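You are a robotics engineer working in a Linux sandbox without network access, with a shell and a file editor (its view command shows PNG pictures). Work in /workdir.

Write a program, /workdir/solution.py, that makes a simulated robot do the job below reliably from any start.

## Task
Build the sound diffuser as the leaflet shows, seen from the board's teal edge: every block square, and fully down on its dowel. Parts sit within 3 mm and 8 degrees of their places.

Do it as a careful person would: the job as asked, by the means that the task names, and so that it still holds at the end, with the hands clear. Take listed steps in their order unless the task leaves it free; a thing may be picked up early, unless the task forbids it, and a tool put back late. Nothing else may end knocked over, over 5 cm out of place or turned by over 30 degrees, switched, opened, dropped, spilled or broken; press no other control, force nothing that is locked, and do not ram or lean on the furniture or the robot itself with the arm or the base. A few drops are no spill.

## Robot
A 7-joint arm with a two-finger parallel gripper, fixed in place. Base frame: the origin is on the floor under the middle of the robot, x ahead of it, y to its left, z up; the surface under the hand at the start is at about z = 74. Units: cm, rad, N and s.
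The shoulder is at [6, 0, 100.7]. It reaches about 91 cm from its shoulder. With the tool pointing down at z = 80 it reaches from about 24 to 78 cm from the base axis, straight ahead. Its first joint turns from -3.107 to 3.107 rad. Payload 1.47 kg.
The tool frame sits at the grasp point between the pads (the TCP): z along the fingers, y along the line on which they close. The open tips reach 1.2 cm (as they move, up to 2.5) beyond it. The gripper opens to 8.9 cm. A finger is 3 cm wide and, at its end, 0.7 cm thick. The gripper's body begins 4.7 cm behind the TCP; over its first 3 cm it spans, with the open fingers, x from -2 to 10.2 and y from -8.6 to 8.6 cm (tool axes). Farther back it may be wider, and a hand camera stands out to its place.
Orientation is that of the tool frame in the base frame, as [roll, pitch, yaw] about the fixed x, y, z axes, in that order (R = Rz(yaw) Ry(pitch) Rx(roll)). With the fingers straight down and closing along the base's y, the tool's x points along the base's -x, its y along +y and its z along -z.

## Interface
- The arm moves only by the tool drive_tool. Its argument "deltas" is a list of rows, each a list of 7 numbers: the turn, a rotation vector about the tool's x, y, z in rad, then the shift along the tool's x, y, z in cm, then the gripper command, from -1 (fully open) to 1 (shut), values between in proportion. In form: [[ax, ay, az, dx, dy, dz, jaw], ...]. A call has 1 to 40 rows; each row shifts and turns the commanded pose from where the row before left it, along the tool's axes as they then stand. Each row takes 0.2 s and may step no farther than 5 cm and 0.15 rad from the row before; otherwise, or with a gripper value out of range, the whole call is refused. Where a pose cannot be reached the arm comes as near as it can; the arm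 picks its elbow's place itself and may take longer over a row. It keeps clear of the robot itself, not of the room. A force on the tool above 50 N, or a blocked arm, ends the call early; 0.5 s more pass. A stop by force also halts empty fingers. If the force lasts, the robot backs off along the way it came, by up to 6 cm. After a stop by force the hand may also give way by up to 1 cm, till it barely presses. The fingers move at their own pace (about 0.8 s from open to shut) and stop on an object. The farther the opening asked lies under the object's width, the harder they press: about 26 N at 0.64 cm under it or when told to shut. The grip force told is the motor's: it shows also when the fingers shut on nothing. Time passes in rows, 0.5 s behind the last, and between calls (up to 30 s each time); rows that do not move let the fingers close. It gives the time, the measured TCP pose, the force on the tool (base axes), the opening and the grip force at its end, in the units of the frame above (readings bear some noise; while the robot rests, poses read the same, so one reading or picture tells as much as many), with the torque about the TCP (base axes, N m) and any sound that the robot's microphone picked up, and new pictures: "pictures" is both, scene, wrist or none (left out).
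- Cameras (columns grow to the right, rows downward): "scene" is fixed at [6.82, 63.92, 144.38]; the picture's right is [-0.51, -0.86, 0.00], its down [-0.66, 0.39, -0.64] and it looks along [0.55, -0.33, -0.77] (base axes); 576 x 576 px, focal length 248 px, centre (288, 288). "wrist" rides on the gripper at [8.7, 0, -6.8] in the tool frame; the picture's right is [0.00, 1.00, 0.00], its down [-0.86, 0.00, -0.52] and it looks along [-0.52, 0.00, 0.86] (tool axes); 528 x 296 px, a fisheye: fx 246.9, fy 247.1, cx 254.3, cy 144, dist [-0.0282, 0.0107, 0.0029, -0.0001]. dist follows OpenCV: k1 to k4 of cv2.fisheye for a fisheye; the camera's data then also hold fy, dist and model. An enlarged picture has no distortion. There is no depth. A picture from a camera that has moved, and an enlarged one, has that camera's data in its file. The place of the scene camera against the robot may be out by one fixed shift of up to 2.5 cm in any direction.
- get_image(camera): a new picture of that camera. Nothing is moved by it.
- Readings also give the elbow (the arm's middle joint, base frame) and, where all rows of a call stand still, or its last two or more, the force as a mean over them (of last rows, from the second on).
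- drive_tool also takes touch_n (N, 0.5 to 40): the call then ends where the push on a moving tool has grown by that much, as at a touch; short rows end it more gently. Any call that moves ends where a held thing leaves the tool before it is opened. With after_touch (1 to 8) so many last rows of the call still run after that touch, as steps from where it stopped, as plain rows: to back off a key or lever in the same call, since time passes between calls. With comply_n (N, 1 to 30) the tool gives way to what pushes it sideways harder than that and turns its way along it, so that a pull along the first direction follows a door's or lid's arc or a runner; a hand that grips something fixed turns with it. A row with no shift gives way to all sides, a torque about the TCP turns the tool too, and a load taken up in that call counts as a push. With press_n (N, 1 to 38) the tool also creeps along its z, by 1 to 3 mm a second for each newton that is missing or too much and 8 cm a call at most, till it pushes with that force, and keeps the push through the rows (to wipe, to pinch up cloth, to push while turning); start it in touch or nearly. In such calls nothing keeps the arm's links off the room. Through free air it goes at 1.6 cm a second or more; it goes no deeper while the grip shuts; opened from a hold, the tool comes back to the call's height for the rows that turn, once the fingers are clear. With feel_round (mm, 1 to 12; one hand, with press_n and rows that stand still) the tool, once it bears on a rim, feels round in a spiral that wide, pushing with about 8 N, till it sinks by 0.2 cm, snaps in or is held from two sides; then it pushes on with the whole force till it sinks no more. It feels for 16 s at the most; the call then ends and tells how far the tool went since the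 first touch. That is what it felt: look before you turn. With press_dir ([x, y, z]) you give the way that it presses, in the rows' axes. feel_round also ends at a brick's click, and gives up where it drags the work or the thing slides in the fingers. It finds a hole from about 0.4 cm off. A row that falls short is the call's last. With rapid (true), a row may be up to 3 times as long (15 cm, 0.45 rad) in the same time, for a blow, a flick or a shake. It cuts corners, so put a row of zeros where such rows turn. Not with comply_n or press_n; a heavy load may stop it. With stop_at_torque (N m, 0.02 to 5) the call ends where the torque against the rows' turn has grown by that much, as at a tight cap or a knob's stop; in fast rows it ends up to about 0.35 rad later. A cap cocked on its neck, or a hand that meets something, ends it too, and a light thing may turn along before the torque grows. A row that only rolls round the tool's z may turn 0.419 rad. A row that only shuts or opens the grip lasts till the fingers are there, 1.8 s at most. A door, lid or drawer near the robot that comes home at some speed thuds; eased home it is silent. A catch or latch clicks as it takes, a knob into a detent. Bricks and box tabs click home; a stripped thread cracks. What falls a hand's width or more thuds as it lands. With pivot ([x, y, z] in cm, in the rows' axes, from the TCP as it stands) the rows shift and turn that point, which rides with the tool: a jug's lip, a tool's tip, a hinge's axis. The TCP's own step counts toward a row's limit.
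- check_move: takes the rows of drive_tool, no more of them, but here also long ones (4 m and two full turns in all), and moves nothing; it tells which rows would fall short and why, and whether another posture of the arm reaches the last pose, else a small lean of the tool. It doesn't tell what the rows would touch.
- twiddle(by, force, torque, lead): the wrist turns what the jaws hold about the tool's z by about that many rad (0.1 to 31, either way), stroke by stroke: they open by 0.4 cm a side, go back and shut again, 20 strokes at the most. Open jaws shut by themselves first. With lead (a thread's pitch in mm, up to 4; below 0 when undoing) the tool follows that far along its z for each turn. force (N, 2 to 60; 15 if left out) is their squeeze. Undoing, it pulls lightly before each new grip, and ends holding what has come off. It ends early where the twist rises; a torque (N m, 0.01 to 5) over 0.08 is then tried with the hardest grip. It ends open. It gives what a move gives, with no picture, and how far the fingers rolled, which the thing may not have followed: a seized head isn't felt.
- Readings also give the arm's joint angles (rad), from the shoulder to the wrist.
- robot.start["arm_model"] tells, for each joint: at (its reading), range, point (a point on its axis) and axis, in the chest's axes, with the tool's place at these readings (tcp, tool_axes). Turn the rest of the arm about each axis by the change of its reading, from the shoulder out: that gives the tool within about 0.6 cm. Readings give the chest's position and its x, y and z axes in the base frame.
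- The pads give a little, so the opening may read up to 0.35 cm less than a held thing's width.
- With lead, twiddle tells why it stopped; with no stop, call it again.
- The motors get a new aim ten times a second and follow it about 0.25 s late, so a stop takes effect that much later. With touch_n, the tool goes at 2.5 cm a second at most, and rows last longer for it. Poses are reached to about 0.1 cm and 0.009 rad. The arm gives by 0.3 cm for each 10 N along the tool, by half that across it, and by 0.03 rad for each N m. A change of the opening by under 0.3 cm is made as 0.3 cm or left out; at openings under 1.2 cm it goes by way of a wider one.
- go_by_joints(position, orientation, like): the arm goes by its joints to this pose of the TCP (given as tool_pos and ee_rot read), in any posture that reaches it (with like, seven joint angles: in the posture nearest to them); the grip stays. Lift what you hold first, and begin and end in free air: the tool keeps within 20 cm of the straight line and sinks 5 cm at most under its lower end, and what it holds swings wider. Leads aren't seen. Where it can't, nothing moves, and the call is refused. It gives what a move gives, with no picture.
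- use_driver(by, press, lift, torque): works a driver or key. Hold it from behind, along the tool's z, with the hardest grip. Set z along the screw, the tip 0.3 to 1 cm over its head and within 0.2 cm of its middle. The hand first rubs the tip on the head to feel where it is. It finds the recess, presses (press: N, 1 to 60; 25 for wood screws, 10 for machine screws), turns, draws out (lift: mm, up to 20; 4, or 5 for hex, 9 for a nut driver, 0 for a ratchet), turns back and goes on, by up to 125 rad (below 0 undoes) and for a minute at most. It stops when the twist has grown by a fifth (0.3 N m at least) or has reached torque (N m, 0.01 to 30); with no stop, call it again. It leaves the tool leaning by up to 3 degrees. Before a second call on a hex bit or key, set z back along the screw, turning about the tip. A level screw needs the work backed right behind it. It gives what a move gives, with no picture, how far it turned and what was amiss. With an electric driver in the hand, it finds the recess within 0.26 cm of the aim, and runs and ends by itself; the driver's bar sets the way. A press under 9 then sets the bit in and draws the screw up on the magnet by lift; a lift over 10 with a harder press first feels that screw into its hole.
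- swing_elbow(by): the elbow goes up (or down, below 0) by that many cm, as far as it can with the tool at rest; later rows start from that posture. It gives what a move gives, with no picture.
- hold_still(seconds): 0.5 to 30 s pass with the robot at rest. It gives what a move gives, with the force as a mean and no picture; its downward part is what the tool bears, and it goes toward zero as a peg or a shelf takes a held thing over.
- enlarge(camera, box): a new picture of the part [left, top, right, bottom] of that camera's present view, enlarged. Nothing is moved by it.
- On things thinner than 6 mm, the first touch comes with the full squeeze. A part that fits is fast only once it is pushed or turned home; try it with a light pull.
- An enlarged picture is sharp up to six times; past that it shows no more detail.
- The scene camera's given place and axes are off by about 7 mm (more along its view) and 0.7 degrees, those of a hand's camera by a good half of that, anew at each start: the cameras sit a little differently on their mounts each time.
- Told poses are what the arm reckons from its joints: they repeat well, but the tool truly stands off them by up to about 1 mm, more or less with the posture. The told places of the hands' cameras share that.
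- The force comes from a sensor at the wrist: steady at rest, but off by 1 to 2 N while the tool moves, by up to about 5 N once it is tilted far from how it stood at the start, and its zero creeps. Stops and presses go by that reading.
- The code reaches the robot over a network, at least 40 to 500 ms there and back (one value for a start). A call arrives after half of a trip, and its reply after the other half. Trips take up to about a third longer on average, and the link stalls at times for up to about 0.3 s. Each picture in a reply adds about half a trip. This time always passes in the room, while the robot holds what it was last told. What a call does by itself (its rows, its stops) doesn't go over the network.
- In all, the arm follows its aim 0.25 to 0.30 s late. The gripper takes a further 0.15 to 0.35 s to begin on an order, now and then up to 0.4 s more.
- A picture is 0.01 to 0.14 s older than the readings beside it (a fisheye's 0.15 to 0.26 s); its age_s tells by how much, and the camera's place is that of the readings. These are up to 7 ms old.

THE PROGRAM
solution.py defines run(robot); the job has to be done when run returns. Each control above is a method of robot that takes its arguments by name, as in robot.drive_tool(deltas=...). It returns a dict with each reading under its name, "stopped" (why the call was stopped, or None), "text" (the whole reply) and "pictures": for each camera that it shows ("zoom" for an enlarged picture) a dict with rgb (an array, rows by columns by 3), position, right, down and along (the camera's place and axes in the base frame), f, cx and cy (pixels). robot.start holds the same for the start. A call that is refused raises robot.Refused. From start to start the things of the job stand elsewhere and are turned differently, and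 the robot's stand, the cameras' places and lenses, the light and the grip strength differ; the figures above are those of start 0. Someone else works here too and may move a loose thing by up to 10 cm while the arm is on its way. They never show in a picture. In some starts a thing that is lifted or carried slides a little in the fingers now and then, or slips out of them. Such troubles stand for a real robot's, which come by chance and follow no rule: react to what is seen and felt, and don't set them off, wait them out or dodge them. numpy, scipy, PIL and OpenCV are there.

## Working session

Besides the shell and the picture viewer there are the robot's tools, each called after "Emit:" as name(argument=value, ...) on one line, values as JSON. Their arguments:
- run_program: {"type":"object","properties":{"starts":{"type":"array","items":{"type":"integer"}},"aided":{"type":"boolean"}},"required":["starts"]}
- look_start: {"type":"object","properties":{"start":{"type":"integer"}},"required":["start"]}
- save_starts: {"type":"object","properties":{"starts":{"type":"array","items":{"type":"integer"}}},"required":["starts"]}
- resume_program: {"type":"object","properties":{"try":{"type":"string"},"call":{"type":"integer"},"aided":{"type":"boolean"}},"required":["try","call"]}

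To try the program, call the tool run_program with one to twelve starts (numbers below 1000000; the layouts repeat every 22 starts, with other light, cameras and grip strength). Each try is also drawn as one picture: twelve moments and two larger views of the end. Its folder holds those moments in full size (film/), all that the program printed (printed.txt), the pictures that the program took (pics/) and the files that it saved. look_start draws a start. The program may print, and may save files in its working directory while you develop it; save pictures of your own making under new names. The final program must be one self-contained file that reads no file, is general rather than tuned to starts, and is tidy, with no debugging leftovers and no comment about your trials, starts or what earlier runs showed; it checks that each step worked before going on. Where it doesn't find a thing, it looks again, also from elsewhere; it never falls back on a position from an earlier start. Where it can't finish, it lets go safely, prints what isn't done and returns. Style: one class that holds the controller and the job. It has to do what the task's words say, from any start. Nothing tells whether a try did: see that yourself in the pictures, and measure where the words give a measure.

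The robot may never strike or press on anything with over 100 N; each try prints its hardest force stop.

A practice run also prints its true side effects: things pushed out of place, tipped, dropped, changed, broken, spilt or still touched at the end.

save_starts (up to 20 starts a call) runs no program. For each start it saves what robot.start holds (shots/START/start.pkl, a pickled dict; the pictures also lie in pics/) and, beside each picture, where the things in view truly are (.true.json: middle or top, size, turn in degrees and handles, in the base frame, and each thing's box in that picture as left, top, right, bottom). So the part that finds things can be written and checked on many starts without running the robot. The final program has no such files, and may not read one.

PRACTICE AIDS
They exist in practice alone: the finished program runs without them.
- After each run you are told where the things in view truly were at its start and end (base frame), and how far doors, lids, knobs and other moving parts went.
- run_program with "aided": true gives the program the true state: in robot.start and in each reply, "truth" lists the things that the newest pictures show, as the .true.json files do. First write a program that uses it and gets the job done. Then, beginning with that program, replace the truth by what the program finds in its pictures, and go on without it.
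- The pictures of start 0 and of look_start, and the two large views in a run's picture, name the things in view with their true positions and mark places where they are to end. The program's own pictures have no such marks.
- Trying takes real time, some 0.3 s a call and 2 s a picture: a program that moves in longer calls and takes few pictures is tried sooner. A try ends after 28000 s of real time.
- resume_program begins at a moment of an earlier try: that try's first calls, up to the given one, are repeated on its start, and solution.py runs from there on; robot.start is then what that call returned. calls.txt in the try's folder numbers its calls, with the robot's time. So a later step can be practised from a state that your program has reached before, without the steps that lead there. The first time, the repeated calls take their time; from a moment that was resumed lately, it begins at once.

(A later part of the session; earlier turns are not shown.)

```bash
cd /workdir && sed -n 1,420p src/k_class.py
```

```text
# ---------------------------------------------------------------- the controller and the job

class Diffuser:
    """Builds the diffuser.

    A step that goes amiss raises InterruptedError, after which everything is looked at anew.
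    RuntimeError means that the job can't be finished.
    """

    def __init__(self, robot):
        self.robot = robot
        self.plan = {}  # the colour that belongs on each cell
        self.built = {}  # the block that stands on each cell
        self.amiss = {}  # for each of these, whether it seems to sit wrong but can't be got at
        self.loose = []  # the other blocks whose places are known
        self.load = None  # the block in the hand, with its pose in the tool's frame
        self.board = self.leaflet = None
        self.bare = None  # the outline of the part of the table that holds only the kit
        self.surveys = 0
        self.reserved = []  # the room that a grasp needs for which blocks are being moved
        self.aim, self.vain = None, []  # the hand's pose at the table, and those that went amiss
        self.reading = self.pose = None
        self.note(robot.start)
        self.opening = FULL_OPENING
        self.shoulder = np.add(robot.start["chest position"], robot.start["arm_model"]["point"][1])
        picture = robot.start["pictures"]["wrist"]
        self.camera = local(self.pose, picture["position"])
        self.sight = picture["along"] @ self.pose[1]
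        self.mount = np.zeros(6)  # the error in the wrist camera's given pose
        self.white = None

    # ------------------------------------------------------------ the arm's reach

    def polar(self, pose):
        """Radius and bearing from the shoulder, height, twist against the bearing, and tilt."""
        offset = pose[0] - self.shoulder
        yaw, tilt = hand_angles(pose[1])
        return np.array([np.hypot(*offset[:2]), yaw_of(offset), pose[0][2],
                         wrap(yaw - yaw_of(offset)), tilt])

    def posed(self, radius, bearing, z, twist=0.0, tilt=0.0):
        position = self.shoulder + radius * heading(bearing)
        return np.array([*position[:2], z]), hand_axes(bearing + twist, tilt)

    def wrist(self, pose):
        """Where the forearm ends."""
        flange = pose[0] - HAND_LENGTH * pose[1][:, 2]
        inward = ((self.shoulder - flange) * [1, 1, 0]) @ pose[1]
        return flange + WRIST_OFFSET * (pose[1] @ unit(inward * [1, 1, 0]))

    def overreach(self, pose):
        return np.linalg.norm(self.wrist(pose) - self.shoulder) - ARM_REACH

    def reachable(self, pose):
        return (self.overreach(pose) < 0.1 and abs(self.polar(pose)[3]) < TWIST_LIMIT
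                and apart(pose[0] - HAND_LENGTH * pose[1][:, 2], self.shoulder) > LEAST_REACH)

    def drawn_in(self, pose):
        """The pose, drawn toward the shoulder as far as the arm's reach asks."""
        for _ in range(3):
            inward = unit((self.shoulder - pose[0]) * [1, 1, 0])
            pose = pose[0] + inward * max(self.overreach(pose), 0), pose[1]
        return pose

    # ------------------------------------------------------------ clearance

    def hand_boxes(self, pose, opening, load=None):
        wrist = self.wrist(pose)
        along = unit(self.shoulder - wrist)
        across = unit(np.cross(UP, along))
        forearm = wrist, np.column_stack([along, across, np.cross(along, across)])
        boxes = [boxed(forearm, np.array([-5.0, -7, -5.5]), np.array([25.0, 7, 5.5]))]
        if load:
            boxes.append((compose(pose, load.pose), half_size(load.colour)))
        return boxes + gripper_boxes(pose, opening)

    def board_boxes(self):
        """The board, the brackets at its corners and the dowels that are still bare."""
        low = np.array([-BOARD_HALF, BOARD_NEAR, -BOARD_THICK])
        high = np.array([BOARD_HALF, BOARD_FAR, 0.0])
        bounds = [(low, high)]
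        for corner in box_corners(low, high)[::2]:
            middle = corner - np.sign(corner) * [1.0, 1.0, 0.0]
            bounds.append((middle - [2.6, 2.6, 0.0], middle + [2.6, 2.6, BOARD_THICK]))
        for middle in map(cell_centre, self.plan.keys() - self.built.keys()):
            bounds.append((middle - DOWEL_RADIUS, middle + [DOWEL_RADIUS, DOWEL_RADIUS, DOWEL_HEIGHT]))
        return [boxed(self.board, low, high) for low, high in bounds]

    def block_boxes(self, but=None):
        return [solid(block) for block in [*self.loose, *self.built.values()] if block is not but]

    def fixed_boxes(self):
        return [self.leaflet, *map(solid, self.built.values()), *self.board_boxes()]

    def room(self, poses, opening, load, boxes):
        """How far each of the boxes stays from the hand and its load at these poses."""
        return gaps([box for pose in poses for box in self.hand_boxes(pose, opening, load)], boxes)

    def on_bare_table(self, point, margin=2.0):
        return cv2.pointPolygonTest(self.bare, point[:2].tolist(), True) > -margin

    # ------------------------------------------------------------ paths

    def column(self, pose, z):
        """Poses from this one up to a height, in the plane of the fingers and within reach."""
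        across, rise = pose[1][:, 1], max(z - pose[0][2], 0)
        up = UP - across * across[2]
        return [self.drawn_in((pose[0] + up * part / up[2], pose[1]))
                for part in np.linspace(0, rise, int(rise / 2) + 2)]

    def way_up(self, pose, load=None):
        """Poses from this one up to where the hand and its load pass over all blocks."""
        top = max(CRUISE_Z, heights([TABLE, *self.block_boxes()])[1] + 1.6)
        return self.column(pose, pose[0][2] + top - heights(self.hand_boxes(pose, SIDE, load))[0])

    def arc(self, start, end):
        """Poses from one to the other, round the shoulder."""
        start, end = self.polar(start), self.polar(end)
        radius, bearing, z, twist, tilt = end - start
        length = np.linalg.norm([radius, bearing * max(start[0], end[0]), z])
        count = int(max(length / 3.3, np.hypot(bearing + twist, tilt) / 0.13)) + 1
        return [self.drawn_in(self.posed(*between))
                for between in np.linspace(start, end, count + 1)[1:]]

    def way(self, start, goal):
        """Poses from start to goal, swinging inward where the leaflet is in the way."""
        for radius in (None, 60, 54, 48, 42, 36):
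            inner = [self.posed(min(radius, own), *rest)
                     for own, *rest in map(self.polar, (start, goal)) if radius]
            stops = [start, *inner, goal]
            path = [pose for pair in zip(stops, stops[1:]) for pose in self.arc(*pair)]
            if self.leaflet is None:
                break
            room = [self.room([pose], self.opening, self.load, [self.leaflet])[0] for pose in path]
            if min(room) >= min(3.0, room[0] - 0.2, room[-1] - 0.2):
                break
        return path[:-1] + [self.drawn_in(goal)]

    def high_way(self, goal):
        return [self.way_up(pose, self.load)[-1] for pose in self.way(self.pose, goal)]

    def home(self):
        """The nearest pose that is well clear of everything."""
        return self.posed(48, self.polar(self.pose)[1], 106, 0, 0.2)

    # ------------------------------------------------------------ moving

    def note(self, reading):
        """Takes in the robot's reply, and watches over the load."""
        self.reading = reading
        self.pose = (np.array(reading["tool_pos"], float),
                     Rotation.from_euler("xyz", reading["ee_rot"]).as_matrix())
        if self.load and reading["width"] < min(HEIGHT.values()) - 0.5:
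            self.load = None
            raise InterruptedError("a block slipped out of the fingers")
        return reading

    def rest(self):
        """Waits till the arm stands still."""
        for _ in range(5):
            before = self.pose[0]
            self.note(self.robot.hold_still(seconds=0.6))
            if np.linalg.norm(self.pose[0] - before) < 0.3:
                break

    def drive(self, poses, step=3.5, **options):
        """Goes through the poses in rows of at most step. False if it was stopped on the way."""
        rows = []
        for before, after in zip([self.pose] + poses, poses):
            shift, axes = compose(invert(before), after)
            swing = Rotation.from_matrix(axes).as_rotvec()
            count = int(max(np.linalg.norm(shift) / step, np.linalg.norm(swing) / 0.14)) + 1
            rows += [np.r_[swing, shift @ turn(swing * k / count)] / count for k in range(count)]
        jaw = float(np.clip(1 - 2 * self.opening / FULL_OPENING, -1, 1))
        rows = [row.tolist() + [jaw] for row in rows + [np.zeros(6)] * 2]
        for first in range(0, len(rows), 40):
            if self.note(self.robot.drive_tool(deltas=rows[first:first + 40], **options))["stopped"]:
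                self.rest()
                return False
        return True

    def move(self, poses, step=3.5, **options):
        """Goes through the poses, where nothing should be in the way."""
        if not self.drive(poses, step, **options):
            raise InterruptedError("the hand met something")
        if np.linalg.norm(self.pose[0] - poses[-1][0]) > 2.0:
            self.by_joints(self.pose, self.reading["joint angles"])  # takes back what was asked
            raise InterruptedError("the arm fell short of a pose")

    def by_joints(self, pose, like):
        angles = Rotation.from_matrix(pose[1]).as_euler("xyz")
        self.note(self.robot.go_by_joints(position=pose[0].tolist(), orientation=angles.tolist(),
                                          like=[float(angle) for angle in like]))

    def lower(self, by, step, force):
        """Goes straight down. False if it touched something."""
        return self.drive([(self.pose[0] - by * UP, self.pose[1])], step, touch_n=force)

    def set_fingers(self, opening):
        self.opening = opening
        self.drive([self.pose])

    def rise(self):
        self.move(self.way_up(self.pose, self.load)[1:], 2.5)

    def travel(self, goal):
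        """Goes to a pose above all blocks; unfolds the arm first if it has rolled far round."""
        upper_arm, forearm = np.abs(self.reading["joint angles"])[[2, 4]]
        if upper_arm > 0.9 or forearm > 1.7:
            self.go_home()
        self.move(self.high_way(goal))

    def carry(self, goal):
        """Takes the load to above a pose, no higher than the things on the way ask."""
        if self.missing() or not self.on_bare_table(self.pose[0]):
            self.rise()
        boxes = [TABLE, *self.board_boxes(), *self.block_boxes()]
        for z in np.arange(max(self.pose[0][2], goal[0][2]), 112, 0.7):
            up = self.column(self.pose, z)
            over = self.way(up[-1], self.column(goal, z)[-1])
            if self.room(up[-1:] + over, self.reading["width"], self.load, boxes).min() > CARRY_GAP:
                break
        self.move(up[1:], 2.0)
        self.move(over, 2.0)

    def unfold(self):
        """Takes up the posture for the whole job: elbow up, with the camera facing outward."""
        self.by_joints(self.home(), [self.polar(self.pose)[1], 0, 0, 2.0, 0, 1.0, 0])

    def go_home(self):
        self.drive(self.high_way(self.home()))
        self.unfold()

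    # ------------------------------------------------------------ looking

    def look(self, box=None):
        """A view from the wrist camera: all of it, or a part of it enlarged."""
        self.rest()
        if box is None:
            picture = self.robot.get_image(camera="wrist")["pictures"]["wrist"]
        else:
            picture = self.robot.enlarge(camera="wrist", box=list(box))["pictures"]["zoom"]
        axes = np.column_stack([picture["right"], picture["down"], picture["along"]])
        view = SimpleNamespace(
            rgb=picture["rgb"], hand=self.pose, dist=picture.get("dist"),
            told=(place(self.pose, self.camera), Rotation.from_matrix(axes).as_matrix()),
            focal=np.array([picture["f"], picture.get("fy", picture["f"])]),
            centre=np.array([picture["cx"], picture["cy"]]) - 0.5)
        view.pose = camera_pose(view, self.mount)
        view.white = guess_white(view.rgb) if self.white is None else self.white
        view.smooth = cv2.GaussianBlur(view.rgb.astype(np.float32), (0, 0), 0.7)
        view.relief = (2 * np.sqrt((view.smooth + 4) / (view.white + 4))).astype(np.float32)
        view.colours = colour_maps(view.smooth, view.white)
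        view.usable = usable_pixels(view, self.reading["width"])
        return view

    def look_from(self, pose, box=None):
        self.travel(pose)
        return self.look(box)

    def look_round(self, point):
        """Close views of a point from above and from several sides."""
        bearing, views = yaw_of(point - self.shoulder), []
        lens = self.camera + (30 if self.on_bare_table(point) else 40) * self.sight
        for twist, tilt in ((0, 0.5), (0, 0.95), (0, 0.1), (1.3, 0.1), (-1.3, 0.1)):
            axes = hand_axes(bearing + twist, tilt)
            pose = self.drawn_in((point - axes @ lens, axes))
            if self.reachable(pose) and self.room([pose], FULL_OPENING, self.load, [self.leaflet]) > 1.5:
                views.append(self.look_from(pose, WIDE))
        return views

    def find_board(self):
        first = self.polar(self.pose)[1]
        for bearing, radius in itertools.product((first / 2, 0.0, 1.0, -0.8), (46, 54)):
            view = self.look_from(self.posed(radius, bearing, 108, 0, 0.6))
            self.board = spot_board(view, view.pose[0])
            if self.board and self.measure_board():
                return
        raise RuntimeError("the board was not found")

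    def measure_board(self):
        """Looks at the board from all round, which also tells how the camera sits on the hand."""
        radius, bearing, *_ = self.polar(self.board)
        self.white = guess_white(self.look_from(self.posed(radius - 6, bearing, 108, 0, 0.85), WIDE).rgb)
        views = []
        for twist, z, tilt, outward in ((0, 100, 0.5, -3), (2.5, 100, 0, 4), (1.57, 100, 0.4, -2),
                                        (1.57, 91, 0, 1), (0, 91, 0, 0), (-1.57, 91, 0, 1),
                                        (-2.5, 100, 0, 4), (0, 100, 0, 2)):
            position = self.board[0] + outward * heading(bearing + twist)
            pose = np.array([*position[:2], z]), hand_axes(bearing + twist, tilt)
            views.append(self.look_from(pose, WIDE))
        mount, board, error = calibrate(views, self.board)
        if error < 1.0:
            self.mount, self.board = mount, board
        return error < 1.0

    def follow_board(self, view):
        """Corrects the board's pose, as it has some play in its brackets."""
        boxes = [solid(block) for block in self.loose]
        if self.load:
            boxes.append((compose(view.hand, self.load.pose), half_size(self.load.colour) + 0.3))
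        self.board = fit_board(view, self.board, list(self.built.values()), boxes)
        for cell, block in self.built.items():
            block.pose = self.seat(cell)

    def read_leaflet(self):
        """Reads the plan until two places of view agree on it."""
        radius, bearing, *_ = self.polar(self.board)
        panels = []
        for (z, twist), aside in itertools.product(((108, 0.0), (112, -0.4), (112, 0.4), (104, 0.0)),
                                                   (-0.3, -0.55, 0.0, 0.3)):
            pose = self.posed(radius - 6, bearing + aside, z, twist - 0.7 * aside, 0.9)
            panel = read_panel(self.look_from(pose, WIDE))
            if panel:
                panels.append(panel)
                agreeing = [other for other in panels if other.plan == panel.plan]
                if np.linalg.norm(agreeing[0].eye - panel.eye) > 8:
                    self.plan, self.leaflet = panel.plan, leaflet_box(agreeing)
                    return
        raise RuntimeError("the leaflet could not be read")

    # ------------------------------------------------------------ keeping track of the blocks

    def missing(self):
        """The colours of the blocks whose places aren't known."""
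        blocks = [*self.loose, *self.built.values(), *([self.load] if self.load else [])]
        lacking = Counter(self.plan.values()) - Counter(block.colour for block in blocks)
        return list(lacking.elements())

    def could_hold_block(self, point):
        return (18 < apart(point, self.shoulder) < 92 and (self.bare is None or self.on_bare_table(point, 28))
                and gaps([((point, np.eye(3)), np.zeros(3))], [self.leaflet]) > 0)

    def could_hold_standing(self, point):
        beside_board = np.abs(local(self.board, point)[:2]) > [BOARD_HALF + 0.5, BOARD_FAR + 0.5]
        return beside_board.any() and self.could_hold_block(point)

    def over_board(self, block):
        """Whether a block is in the way of those that belong on the board."""
        extent = np.array([COLUMNS * PITCH / 2, ROWS * PITCH / 2, 20])
        return gaps([solid(block)], [(self.board, extent)])[0] < 0.1

    def survey(self):
        """Looks over the whole table, from other places each time, and finds all loose blocks."""
        self.set_fingers(self.opening if self.load else FULL_OPENING)
        bearing = self.polar(self.board)[1] + 0.22 * np.sin(2.1 * self.surveys)
        self.surveys += 1
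        poses = [self.posed(50, bearing + aside, 108, 0, 0.7) for aside in (-0.75, -0.25, 0.25, 0.75)]
        poses += [self.posed(42, bearing + aside, 104, 0, 0.2) for aside in (0.9, 0.3, -0.3, -0.9)]
        views, ground = [self.look_from(pose) for pose in poses], table_map(self.board[0], 66, 0.4)
        if self.bare is None:
            self.loose = standing_blocks(views, ground, self.could_hold_standing, [self.leaflet])
            corners = place(self.board, box_corners([-BOARD_HALF, BOARD_NEAR, 0], [BOARD_HALF, BOARD_FAR, 0]))
            points = np.float32([*corners, *(block.pose[0] for block in self.loose)])
            self.bare = cv2.convexHull(points[:, :2].copy())
        else:
            self.loose = [block for block in self.loose
                          if self.still_there(block, best_views(views, block.pose[0], 3))]
        for colour in self.missing():
            self.find_stray(views, colour, ground)

    def evidence(self, views, colour):
        blocks = [*self.loose, *self.built.values()]
        alike = [self.leaflet, *(solid(block) for block in blocks if block.colour == colour)]
        others = [solid(block) for block in blocks if block.colour != colour]
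        (alike if colour == "tan" else others).append(self.board_boxes()[0])
        return [with_evidence(view, colour, alike, others) for view in views]

    def find_stray(self, views, colour, ground):
        """Looks for a block that may lie anywhere and anyhow, and goes for a close look at it."""
        views, boxes = self.evidence(views, colour), [self.leaflet, *self.block_boxes()]
        guesses = [fit_stray(best_views(views, spot, 4), colour, spot, boxes)
                   for spot in stray_spots(views, colour, ground, self.could_hold_block)]
        for guess in sorted(guesses, key=lambda guess: -guess.score)[:3]:
            close = self.look_round(guess.pose[0]) if guess.score > SURE / 2 else []
            if close:
                block = fit_stray(self.evidence(close, colour), colour, guess.pose[0], boxes)
                if block.score > SURE and gaps([solid(block)], self.block_boxes()).min() > -0.8:
                    self.loose.append(block)
                    return

    def still_there(self, block, views):
        """Refines a loose block's pose. False if it has gone."""
        boxes = [self.leaflet, *self.block_boxes(block)]
        found = fit_block(views, block.colour, block.pose, block.free, (0.6, 0.3, 0.15), boxes)
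        if found.score > SURE:
            block.pose = found.pose
        return found.score > SURE

    def inspect(self, views, cells):
        """Counts as loose again those of these blocks that are seen to be turned or not down."""
        for cell in cells:
            block = self.built.pop(cell)
            colour, boxes = block.colour, self.block_boxes()
            seated = fit_block(views, colour, block.pose, ON_DOWEL, (0.15, 0.15), boxes)
            others = [fit_block(views, colour, self.seat(cell, yaw, lift), ON_DOWEL, (0.5, 0.3, 0.15), boxes)
                      for yaw, lift in ((0, 0), (0, 1), (0.35, 0), (-0.35, 0), (0.78, 0))]
            found = max([seated, *others], key=lambda fit: fit.score + 0.2 * (fit is seated))
            offset, axes = compose(invert(block.pose), found.pose)
            askew = abs(wrap(yaw_of(axes[:, 0]), np.pi / 2))
            amiss = found.score > 0.65 and (askew > 0.085 or np.abs(offset).max() > 0.45)
            if amiss and self.best_grasp([found]):
                self.loose.append(found)
            else:
                self.built[cell] = block
                self.amiss[cell] = amiss

    def measure_load(self, view):
        """Finds how the block sits in the fingers. False if the view doesn't tell."""
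        x, y, z = view.hand[1].T
        free = np.array([[*x, 0, 0, 0], [*z, 0, 0, 0], [0, 0, 0, *y]])
        colour, before = self.load.colour, compose(view.hand, self.load.pose)
        corners = box_corners(-half_size(colour), half_size(colour))
        for slide in ([0, 0, 0], [0, 0.8, 0], [0, 0, 0.2], [0, 0, -0.2], [0.8, 0, 0], [-0.8, 0, 0]):
            found = fit_block([view], colour, nudge(before, slide @ free), free, (0.6, 0.3, 0.15))
            if found.score > SURE:
                if np.linalg.norm(place(found.pose, corners) - place(before, corners), axis=1).max() < 0.28:
                    # It hasn't slid, so its height in the fingers is known better than it is seen.
                    found = fit_block([view], colour, before, free[:1], (0.3, 0.15))
                self.load.pose = compose(invert(view.hand), found.pose)
```

```bash
cd /workdir && sed -n 420,761p src/k_class.py
```

```text
                self.load.pose = compose(invert(view.hand), found.pose)
                return True
        return False

    # ------------------------------------------------------------ choosing a grasp

    def landing(self, load):
        """The best way to set a load down on one of its faces.

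        Gives the hand's tilt and height, by how much it would then lean too far or come too near
        the table, and how often the block has to be taken again till it is on its dowel.
        """
        position, axes = load.pose
        options = []
        for axis, sign in itertools.product(range(3), (1, -1)):
            up = sign * axes[:, axis]
            tilt = np.arctan2(up[0], -up[2])
            if abs(up[1]) < 0.5:
                z = TABLE_Z + half_size(load.colour)[axis] - position @ up
                gap = heights(gripper_boxes((z * UP, hand_axes(0, tilt)), SIDE))[0] - TABLE_Z
                awkward = max(LEAST_TILT - tilt - 0.1, tilt - MOST_TILT - 0.1, 0.4 - gap, 0)
                takes = 2 - round(axes[:, 2] @ up) * load.known
                options.append(SimpleNamespace(tilt=tilt, z=z, takes=takes, awkward=awkward))
        return min(options, key=lambda way: 100 * way.awkward + way.takes + 0.1 * abs(way.tilt))

    def awkwardness(self, pose):
        """A cost for a pose at the table: for its lean and twist, and for having failed before."""
        _, _, _, twist, tilt = np.abs(self.polar(pose))
        failures = sum(apart(pose[0], position) < 3 and np.abs(pose[1] - axes).max() < 0.25
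                       for position, axes in self.vain)
        return 3 * tilt + (0.3 + tilt) * twist + 6 * abs(pose[1][2, 1]) + 8 * failures

    def grasps(self, block, skews):
        """The ways to take a block that the arm can reach, each with its cost."""
        (middle, axes), half = block.pose, half_size(block.colour)
        upright = axes[2, 2] > 0.99
        tilts = [0.0, 0.15, 0.3, 0.45, 0.6, 0.75, 0.9] + ([] if upright else [MOST_TILT, LEAST_TILT])
        depths = {2.0: 0} if upright else {2.0: 0, 3.0: -1, 1.2: 3}  # of the tips, with their costs
        offsets = [(0, 0), (0.7, 0), (-0.7, 0)]  # across the block, and along its z
        if not upright:
            offsets += [(1.4, 0), (-1.4, 0), (0, 0.6 * half[2]), (0, -0.6 * half[2])]
        for axis, sign in itertools.product(range(3), (1, -1)):
            across, width = sign * axes[:, axis], 2 * half[axis]
            if abs(across[2]) > 0.72 or width > FULL_OPENING - 1:
                continue
            forward = unit(np.cross(UP, across))
            up = np.cross(across, forward)
            misfits = [skew * UP for skew in skews]  # the closing fingers square the block
            if abs(across[2]) > 0.1 and 0 in skews:
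                misfits.append(np.arcsin(across[2]) * forward)
            for tilt, depth, (aside, along) in itertools.product(tilts, depths, offsets):
                rising, inside = up @ axes + 1e-9, along * UP
                top = place(block.pose, inside) + up * ((half - np.sign(rising) * inside) / abs(rising)).min()
                tip = tip_reach(width) * np.cos(tilt) + 1.5 * abs(np.sin(tilt))
                offset = (tip - depth) * up + (aside - 1.3 * np.sin(tilt)) * forward
                hand = np.column_stack([forward, across, -up]) @ turn([0, tilt, 0])
                load = new_block(block.colour, compose(invert((top + offset, hand)), block.pose),
                                 known=block.known)
                landing = self.landing(load)
                takes = 0 if ready(load) else landing.takes
                for misfit in misfits if not landing.awkward else ():
                    pose, angle = (top + turn(misfit) @ offset, turn(misfit) @ hand), np.linalg.norm(misfit)
                    if self.reachable(pose):
                        cost = (12 * takes + 150 * (takes >= block.takes) + self.awkwardness(pose) + 8 * angle
                                + 2 * abs(aside) + abs(along) + depths[depth] + 5 * (axis == 2))
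                        yield SimpleNamespace(block=block, pose=pose, load=load, takes=takes, cost=cost,
                                              width=width / np.cos(angle) + 3 * np.tan(angle))

    def with_room(self, grasp):
        """The grasp with each opening that leaves room, and the loose blocks that are in its way."""
        others = [other for other in self.loose if other is not grasp.block]
        boxes = [*map(solid, others), *self.fixed_boxes(), TABLE]
        way = self.way_up(grasp.pose, grasp.load)
        swept = [(compose(step, grasp.load.pose), half_size(grasp.block.colour))
                 for step in way if apart(step[0], grasp.pose[0]) > 0.1]
        for play in (2.2, 1.2):
            opening = min(grasp.width + play, FULL_OPENING)
            hand = [box for step in way[::3] for box in self.hand_boxes(step, opening)]
            room = gaps(swept + hand + gripper_boxes(grasp.pose, grasp.width), boxes)
            if opening > grasp.width + 1 and room[len(others):].min() > 0.2:
                blockers = [other for other, gap in zip(others, room) if gap < 0.45]
                cost = grasp.cost + 100 * len(blockers) + 0.6 * (2.2 - play) + max(2 - room[:-1].min(), 0)
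                yield SimpleNamespace(**{**vars(grasp), "cost": cost}, opening=opening, blockers=blockers)

    def best_grasp(self, blocks):
        """The best grasp of any of these blocks, or None."""
        best = None
        for skews in ([0.0], [-0.6, -0.4, -0.2, 0.2, 0.4, 0.6]):
            grasps = [grasp for block in blocks for grasp in self.grasps(block, skews)]
            for grasp in sorted(grasps, key=lambda grasp: grasp.cost):
                if best and grasp.cost > best.cost:
                    break
                best = min([*self.with_room(grasp), best], key=lambda way: way.cost if way else np.inf)
            if best and not best.blockers:
                break
        return best

    def choose(self, blocks):
        """A grasp of one of these blocks, or else of a block that is in their way."""
        self.reserved = []
        for _ in range(5):
            grasp = self.best_grasp(blocks)
            if grasp is None:
                break
            if not grasp.blockers:
                return grasp
            self.reserved += self.hand_boxes(grasp.pose, grasp.opening)
            blocks = grasp.blockers
        raise InterruptedError(f"a {blocks[0].colour} block can't be got at")

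    # ------------------------------------------------------------ picking up and setting down

    def approach(self, grasp):
        """Comes down on a block, looking at it twice. False if it isn't the way up that was thought."""
        block, views = grasp.block, []
        hold = compose(invert(block.pose), grasp.pose)
        self.opening, self.aim = grasp.opening, grasp.pose
        self.travel(self.way_up(grasp.pose)[-1])
        for above in (heights([solid(block)])[1] + 1.0 - heights(gripper_boxes(grasp.pose, SIDE))[0], 0):
            views.append(self.look(WIDE))
            if not self.still_there(block, views[-1:] if block.free is ON_TABLE else views):
                self.loose, self.aim = [other for other in self.loose if other is not block], None
                raise InterruptedError("a block is not where it was")
            end = hole_end(views[-1], block, self.block_boxes(block))
            if end > 0 or end and not block.known:
                block.pose, block.known = overturned(block.pose) if end > 0 else block.pose, True
                return False
            self.aim = compose(block.pose, hold)
            way = self.column(self.column(self.aim, self.aim[0][2] + above)[-1], self.pose[0][2])
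            self.move(way[::-1], 2.5, touch_n=5)
        return True

    def pick(self, grasp):
        """Takes a block, unless the look at it shows that another grasp is needed."""
        if not self.approach(grasp):
            return self.rise()
        self.set_fingers(0.0)
        width = 2 * np.abs(grasp.load.pose[1][1]) @ half_size(grasp.block.colour)
        if not width - 0.4 < self.reading["width"] < min(width + 1.0, grasp.opening - 0.4):
            self.set_fingers(grasp.opening)
            raise InterruptedError("the fingers missed a block")
        self.loose = [other for other in self.loose if other is not grasp.block]
        shift, axes = compose(invert(self.pose), self.aim)
        pitch = Rotation.from_matrix(axes).as_rotvec() * [0, 1, 0]
        self.load, self.aim = grasp.load, None
        self.load.pose = compose((shift * [1, 0, 1], turn(pitch)), self.load.pose)

    def let_go(self):
        self.load = None
        self.set_fingers(max(RELEASE_OPENING, self.reading["width"] + 1.2))
        self.rise()

    def free_spot(self):
        """The load as it would lie on a bare place, from where it can be taken further."""
        landing, boxes = self.landing(self.load), [*map(solid, self.loose), *self.fixed_boxes()]
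        bearing, options = self.polar(self.board)[1], []
        for radius, aside in itertools.product(range(36, 70, 4), np.arange(-1.0, 1.01, 0.08)):
            for twist in (0.0, -0.7, 0.7, -1.4, 1.4, -2.1, 2.1):
                pose = self.posed(radius, bearing + aside, landing.z, twist, landing.tilt)
                if not (self.on_bare_table(pose[0]) and self.reachable(pose)):
                    continue
                block = new_block(self.load.colour, compose(pose, self.load.pose), takes=landing.takes)
                round_it = gaps([solid(block)], boxes + self.reserved).min()
                room = self.room([pose], self.reading["width"] + 2, None, boxes).min() if round_it > 2 else 0
                if room > 1:
                    cost = apart(pose[0], self.pose[0]) / 15 + self.awkwardness(pose)
                    options.append((cost - min(round_it, 8) - min(room, 3), block))
        if not options:
            raise RuntimeError("there is no bare place to set a block down")
        tried = []
        for _, block in sorted(options, key=lambda option: option[0]):
            if len(tried) < 10 and all(apart(block.pose[0], other.pose[0]) > 5 for other in tried):
                grasp = self.best_grasp([block])
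                if grasp and grasp.takes < block.takes and not grasp.blockers:
                    return block
                tried.append(block)
        return tried[0]

    def park(self):
        """Sets the load down on the table, nearer to upright if the grasp allows it."""
        block = self.free_spot()
        block.known, self.aim = self.load.known, compose(block.pose, invert(self.load.pose))
        self.carry(self.aim)
        self.measure_load(self.look(WIDE))
        position, axes = compose(block.pose, invert(self.load.pose))
        if self.drive(self.column((position + UP, axes), self.pose[0][2])[::-1], 2.0, touch_n=5):
            self.lower(2.0, 0.25, 5)
        if self.pose[0][2] > position[2] + 1.5:
            raise InterruptedError("the place for a block wasn't bare")
        self.loose.append(block)
        self.aim = None
        self.let_go()

    # ------------------------------------------------------------ placing

    def seat(self, cell, yaw=0.0, lift=0.0):
        """The pose of the block that belongs on a cell."""
        middle = cell_centre(cell) + (HEIGHT[self.plan[cell]] / 2 + lift) * UP
        return compose(self.board, (middle, spin(yaw)))

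    def placing(self, cell):
        """How to turn the load on a cell so that the hand has most room; None if it has none."""
        boxes, options = [*self.block_boxes(), self.leaflet], []
        for yaw in np.arange(4) * np.pi / 2:
            pose = compose(self.seat(cell, yaw), invert(self.load.pose))
            room = self.room([pose], RELEASE_OPENING, None, boxes)
            if self.reachable(pose) and room[len(self.loose):].min() > 0.1:
                options.append((abs(self.polar(pose)[3]) - 4 * room[:len(self.loose)].min(initial=1.5), yaw))
        return min(options)[1] if options else None

    def foot(self):
        """The middle of the load's underside, in the board's frame."""
        return local(self.board, place(compose(self.pose, self.load.pose), -half_size(self.load.colour) * UP))

    def line_up(self, cell):
        """Brings the load's foot over a cell."""
        for _ in range(4):
            self.rest()
            error = (cell_centre(cell) - self.foot()) * [1, 1, 0]
            if np.linalg.norm(error) < 0.06:
                break
            self.drive([(self.pose[0] + self.board[1] @ error, self.pose[1])])

    def insert(self, cell):
        """Lowers the load between its neighbours onto its dowel. False if it won't go down."""
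        self.line_up(cell)
        if not self.lower(self.foot()[2] - DOWEL_HEIGHT - 0.4, 0.4, 5):
            return False
        self.line_up(cell)
        self.lower(self.foot()[2] + 0.6, 0.2, 10)
        for options in ({}, {"feel_round": 3}):
            if self.foot()[2] > SEATED:
                self.drive([self.pose] * 3, press_n=10, **options)
        if self.foot()[2] > SEATED:
            return False
        self.drive([self.pose] * 2, press_n=12, comply_n=2)
        return True

    def set_on(self, cell):
        """Seats the load on a cell, lets go and looks whether it sits right."""
        for _ in range(3):
            yaw = self.placing(cell)
            if yaw is None:
                break
            self.carry(compose(self.seat(cell, yaw), invert(self.load.pose)))
            view = self.look(WIDE)
            if not self.measure_load(view) or self.placing(cell) is None:
                break
            self.follow_board(view)
            self.move(self.column(compose(self.seat(cell, yaw), invert(self.load.pose)), self.pose[0][2])[-1:])
            if self.insert(cell):
                self.built[cell] = new_block(self.load.colour, self.seat(cell))
                self.let_go()
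                view = self.look(WIDE)
                self.follow_board(view)
                return self.inspect([view], [cell])
        self.park()
        raise InterruptedError("a block would not go onto its dowel")

    # ------------------------------------------------------------ the job

    def open_cells(self):
        """The cells that are still to be filled, in the leaflet's order."""
        cells = self.plan.keys() - self.built.keys()
        return sorted(cells, key=lambda cell: (HEIGHT[self.plan[cell]], -cell[1], cell[0]))

    def work_toward(self, cell):
        """Moves one block: onto the cell if it can, else out of the way or nearer to upright."""
        colour = self.plan[cell]
        if not self.load:
            wanted = ([block for block in self.loose if self.over_board(block)]
                      or [block for block in self.loose if block.colour == colour])
            if not wanted:
                raise InterruptedError(f"a {colour} block can't be found")
            self.pick(self.choose(wanted))
        if self.load:
            if self.load.colour == colour and ready(self.load) and not any(map(self.over_board, self.loose)):
                self.set_on(cell)
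            else:
                self.park()

    def review(self):
        """Looks anew at the loose blocks and at those that are built."""
        if self.aim:
            self.vain.append(self.aim)
        self.aim = None
        self.rise()
        self.go_home()
        self.survey()
        if self.built:
            self.inspect(self.look_round(self.board[0] + 4 * UP), list(self.built))

    def build(self):
        self.unfold()
        self.find_board()
        self.read_leaflet()
        self.survey()
        mishap, most, moves, setbacks = None, 0, 0, 0
        while moves < 24 and setbacks < 7:
            try:
                if mishap:
                    self.review()
                    mishap = None
                if self.open_cells():
                    self.work_toward(self.open_cells()[0])
                else:
                    self.inspect(self.look_round(self.board[0] + 4 * UP), list(self.built))
                    if any(self.amiss.values()):
                        raise RuntimeError("a block seems to sit wrong and can't be got at")
                    if not self.open_cells():
                        return
            except (InterruptedError, self.robot.Refused) as error:
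                mishap, setbacks = error, setbacks + 1
                print(f"Looking again: {error}.")
            moves += 1
            if len(self.built) > most:
                most, moves, setbacks = len(self.built), 0, 0
        raise RuntimeError(mishap or "a block can't be brought to its place")

    def withdraw(self):
        """Sets down what the hand holds, and takes the hand clear."""
        if self.load:
            self.park()
        self.rise()
        self.travel(self.home())

    def run(self):
        troubles = (RuntimeError, InterruptedError, self.robot.Refused)
        try:
            self.build()
            print("The diffuser is built.")
        except troubles as error:
            left = [self.plan[cell] for cell in self.open_cells()] if self.plan else ["all"]
            print(f"Not finished: {error}. Blocks still to be set: {', '.join(left) or 'none'}.")
        try:
            self.withdraw()
        except troubles as error:
            print(f"The hand could not be taken clear: {error}.")


def run(robot):
    Diffuser(robot).run()
```

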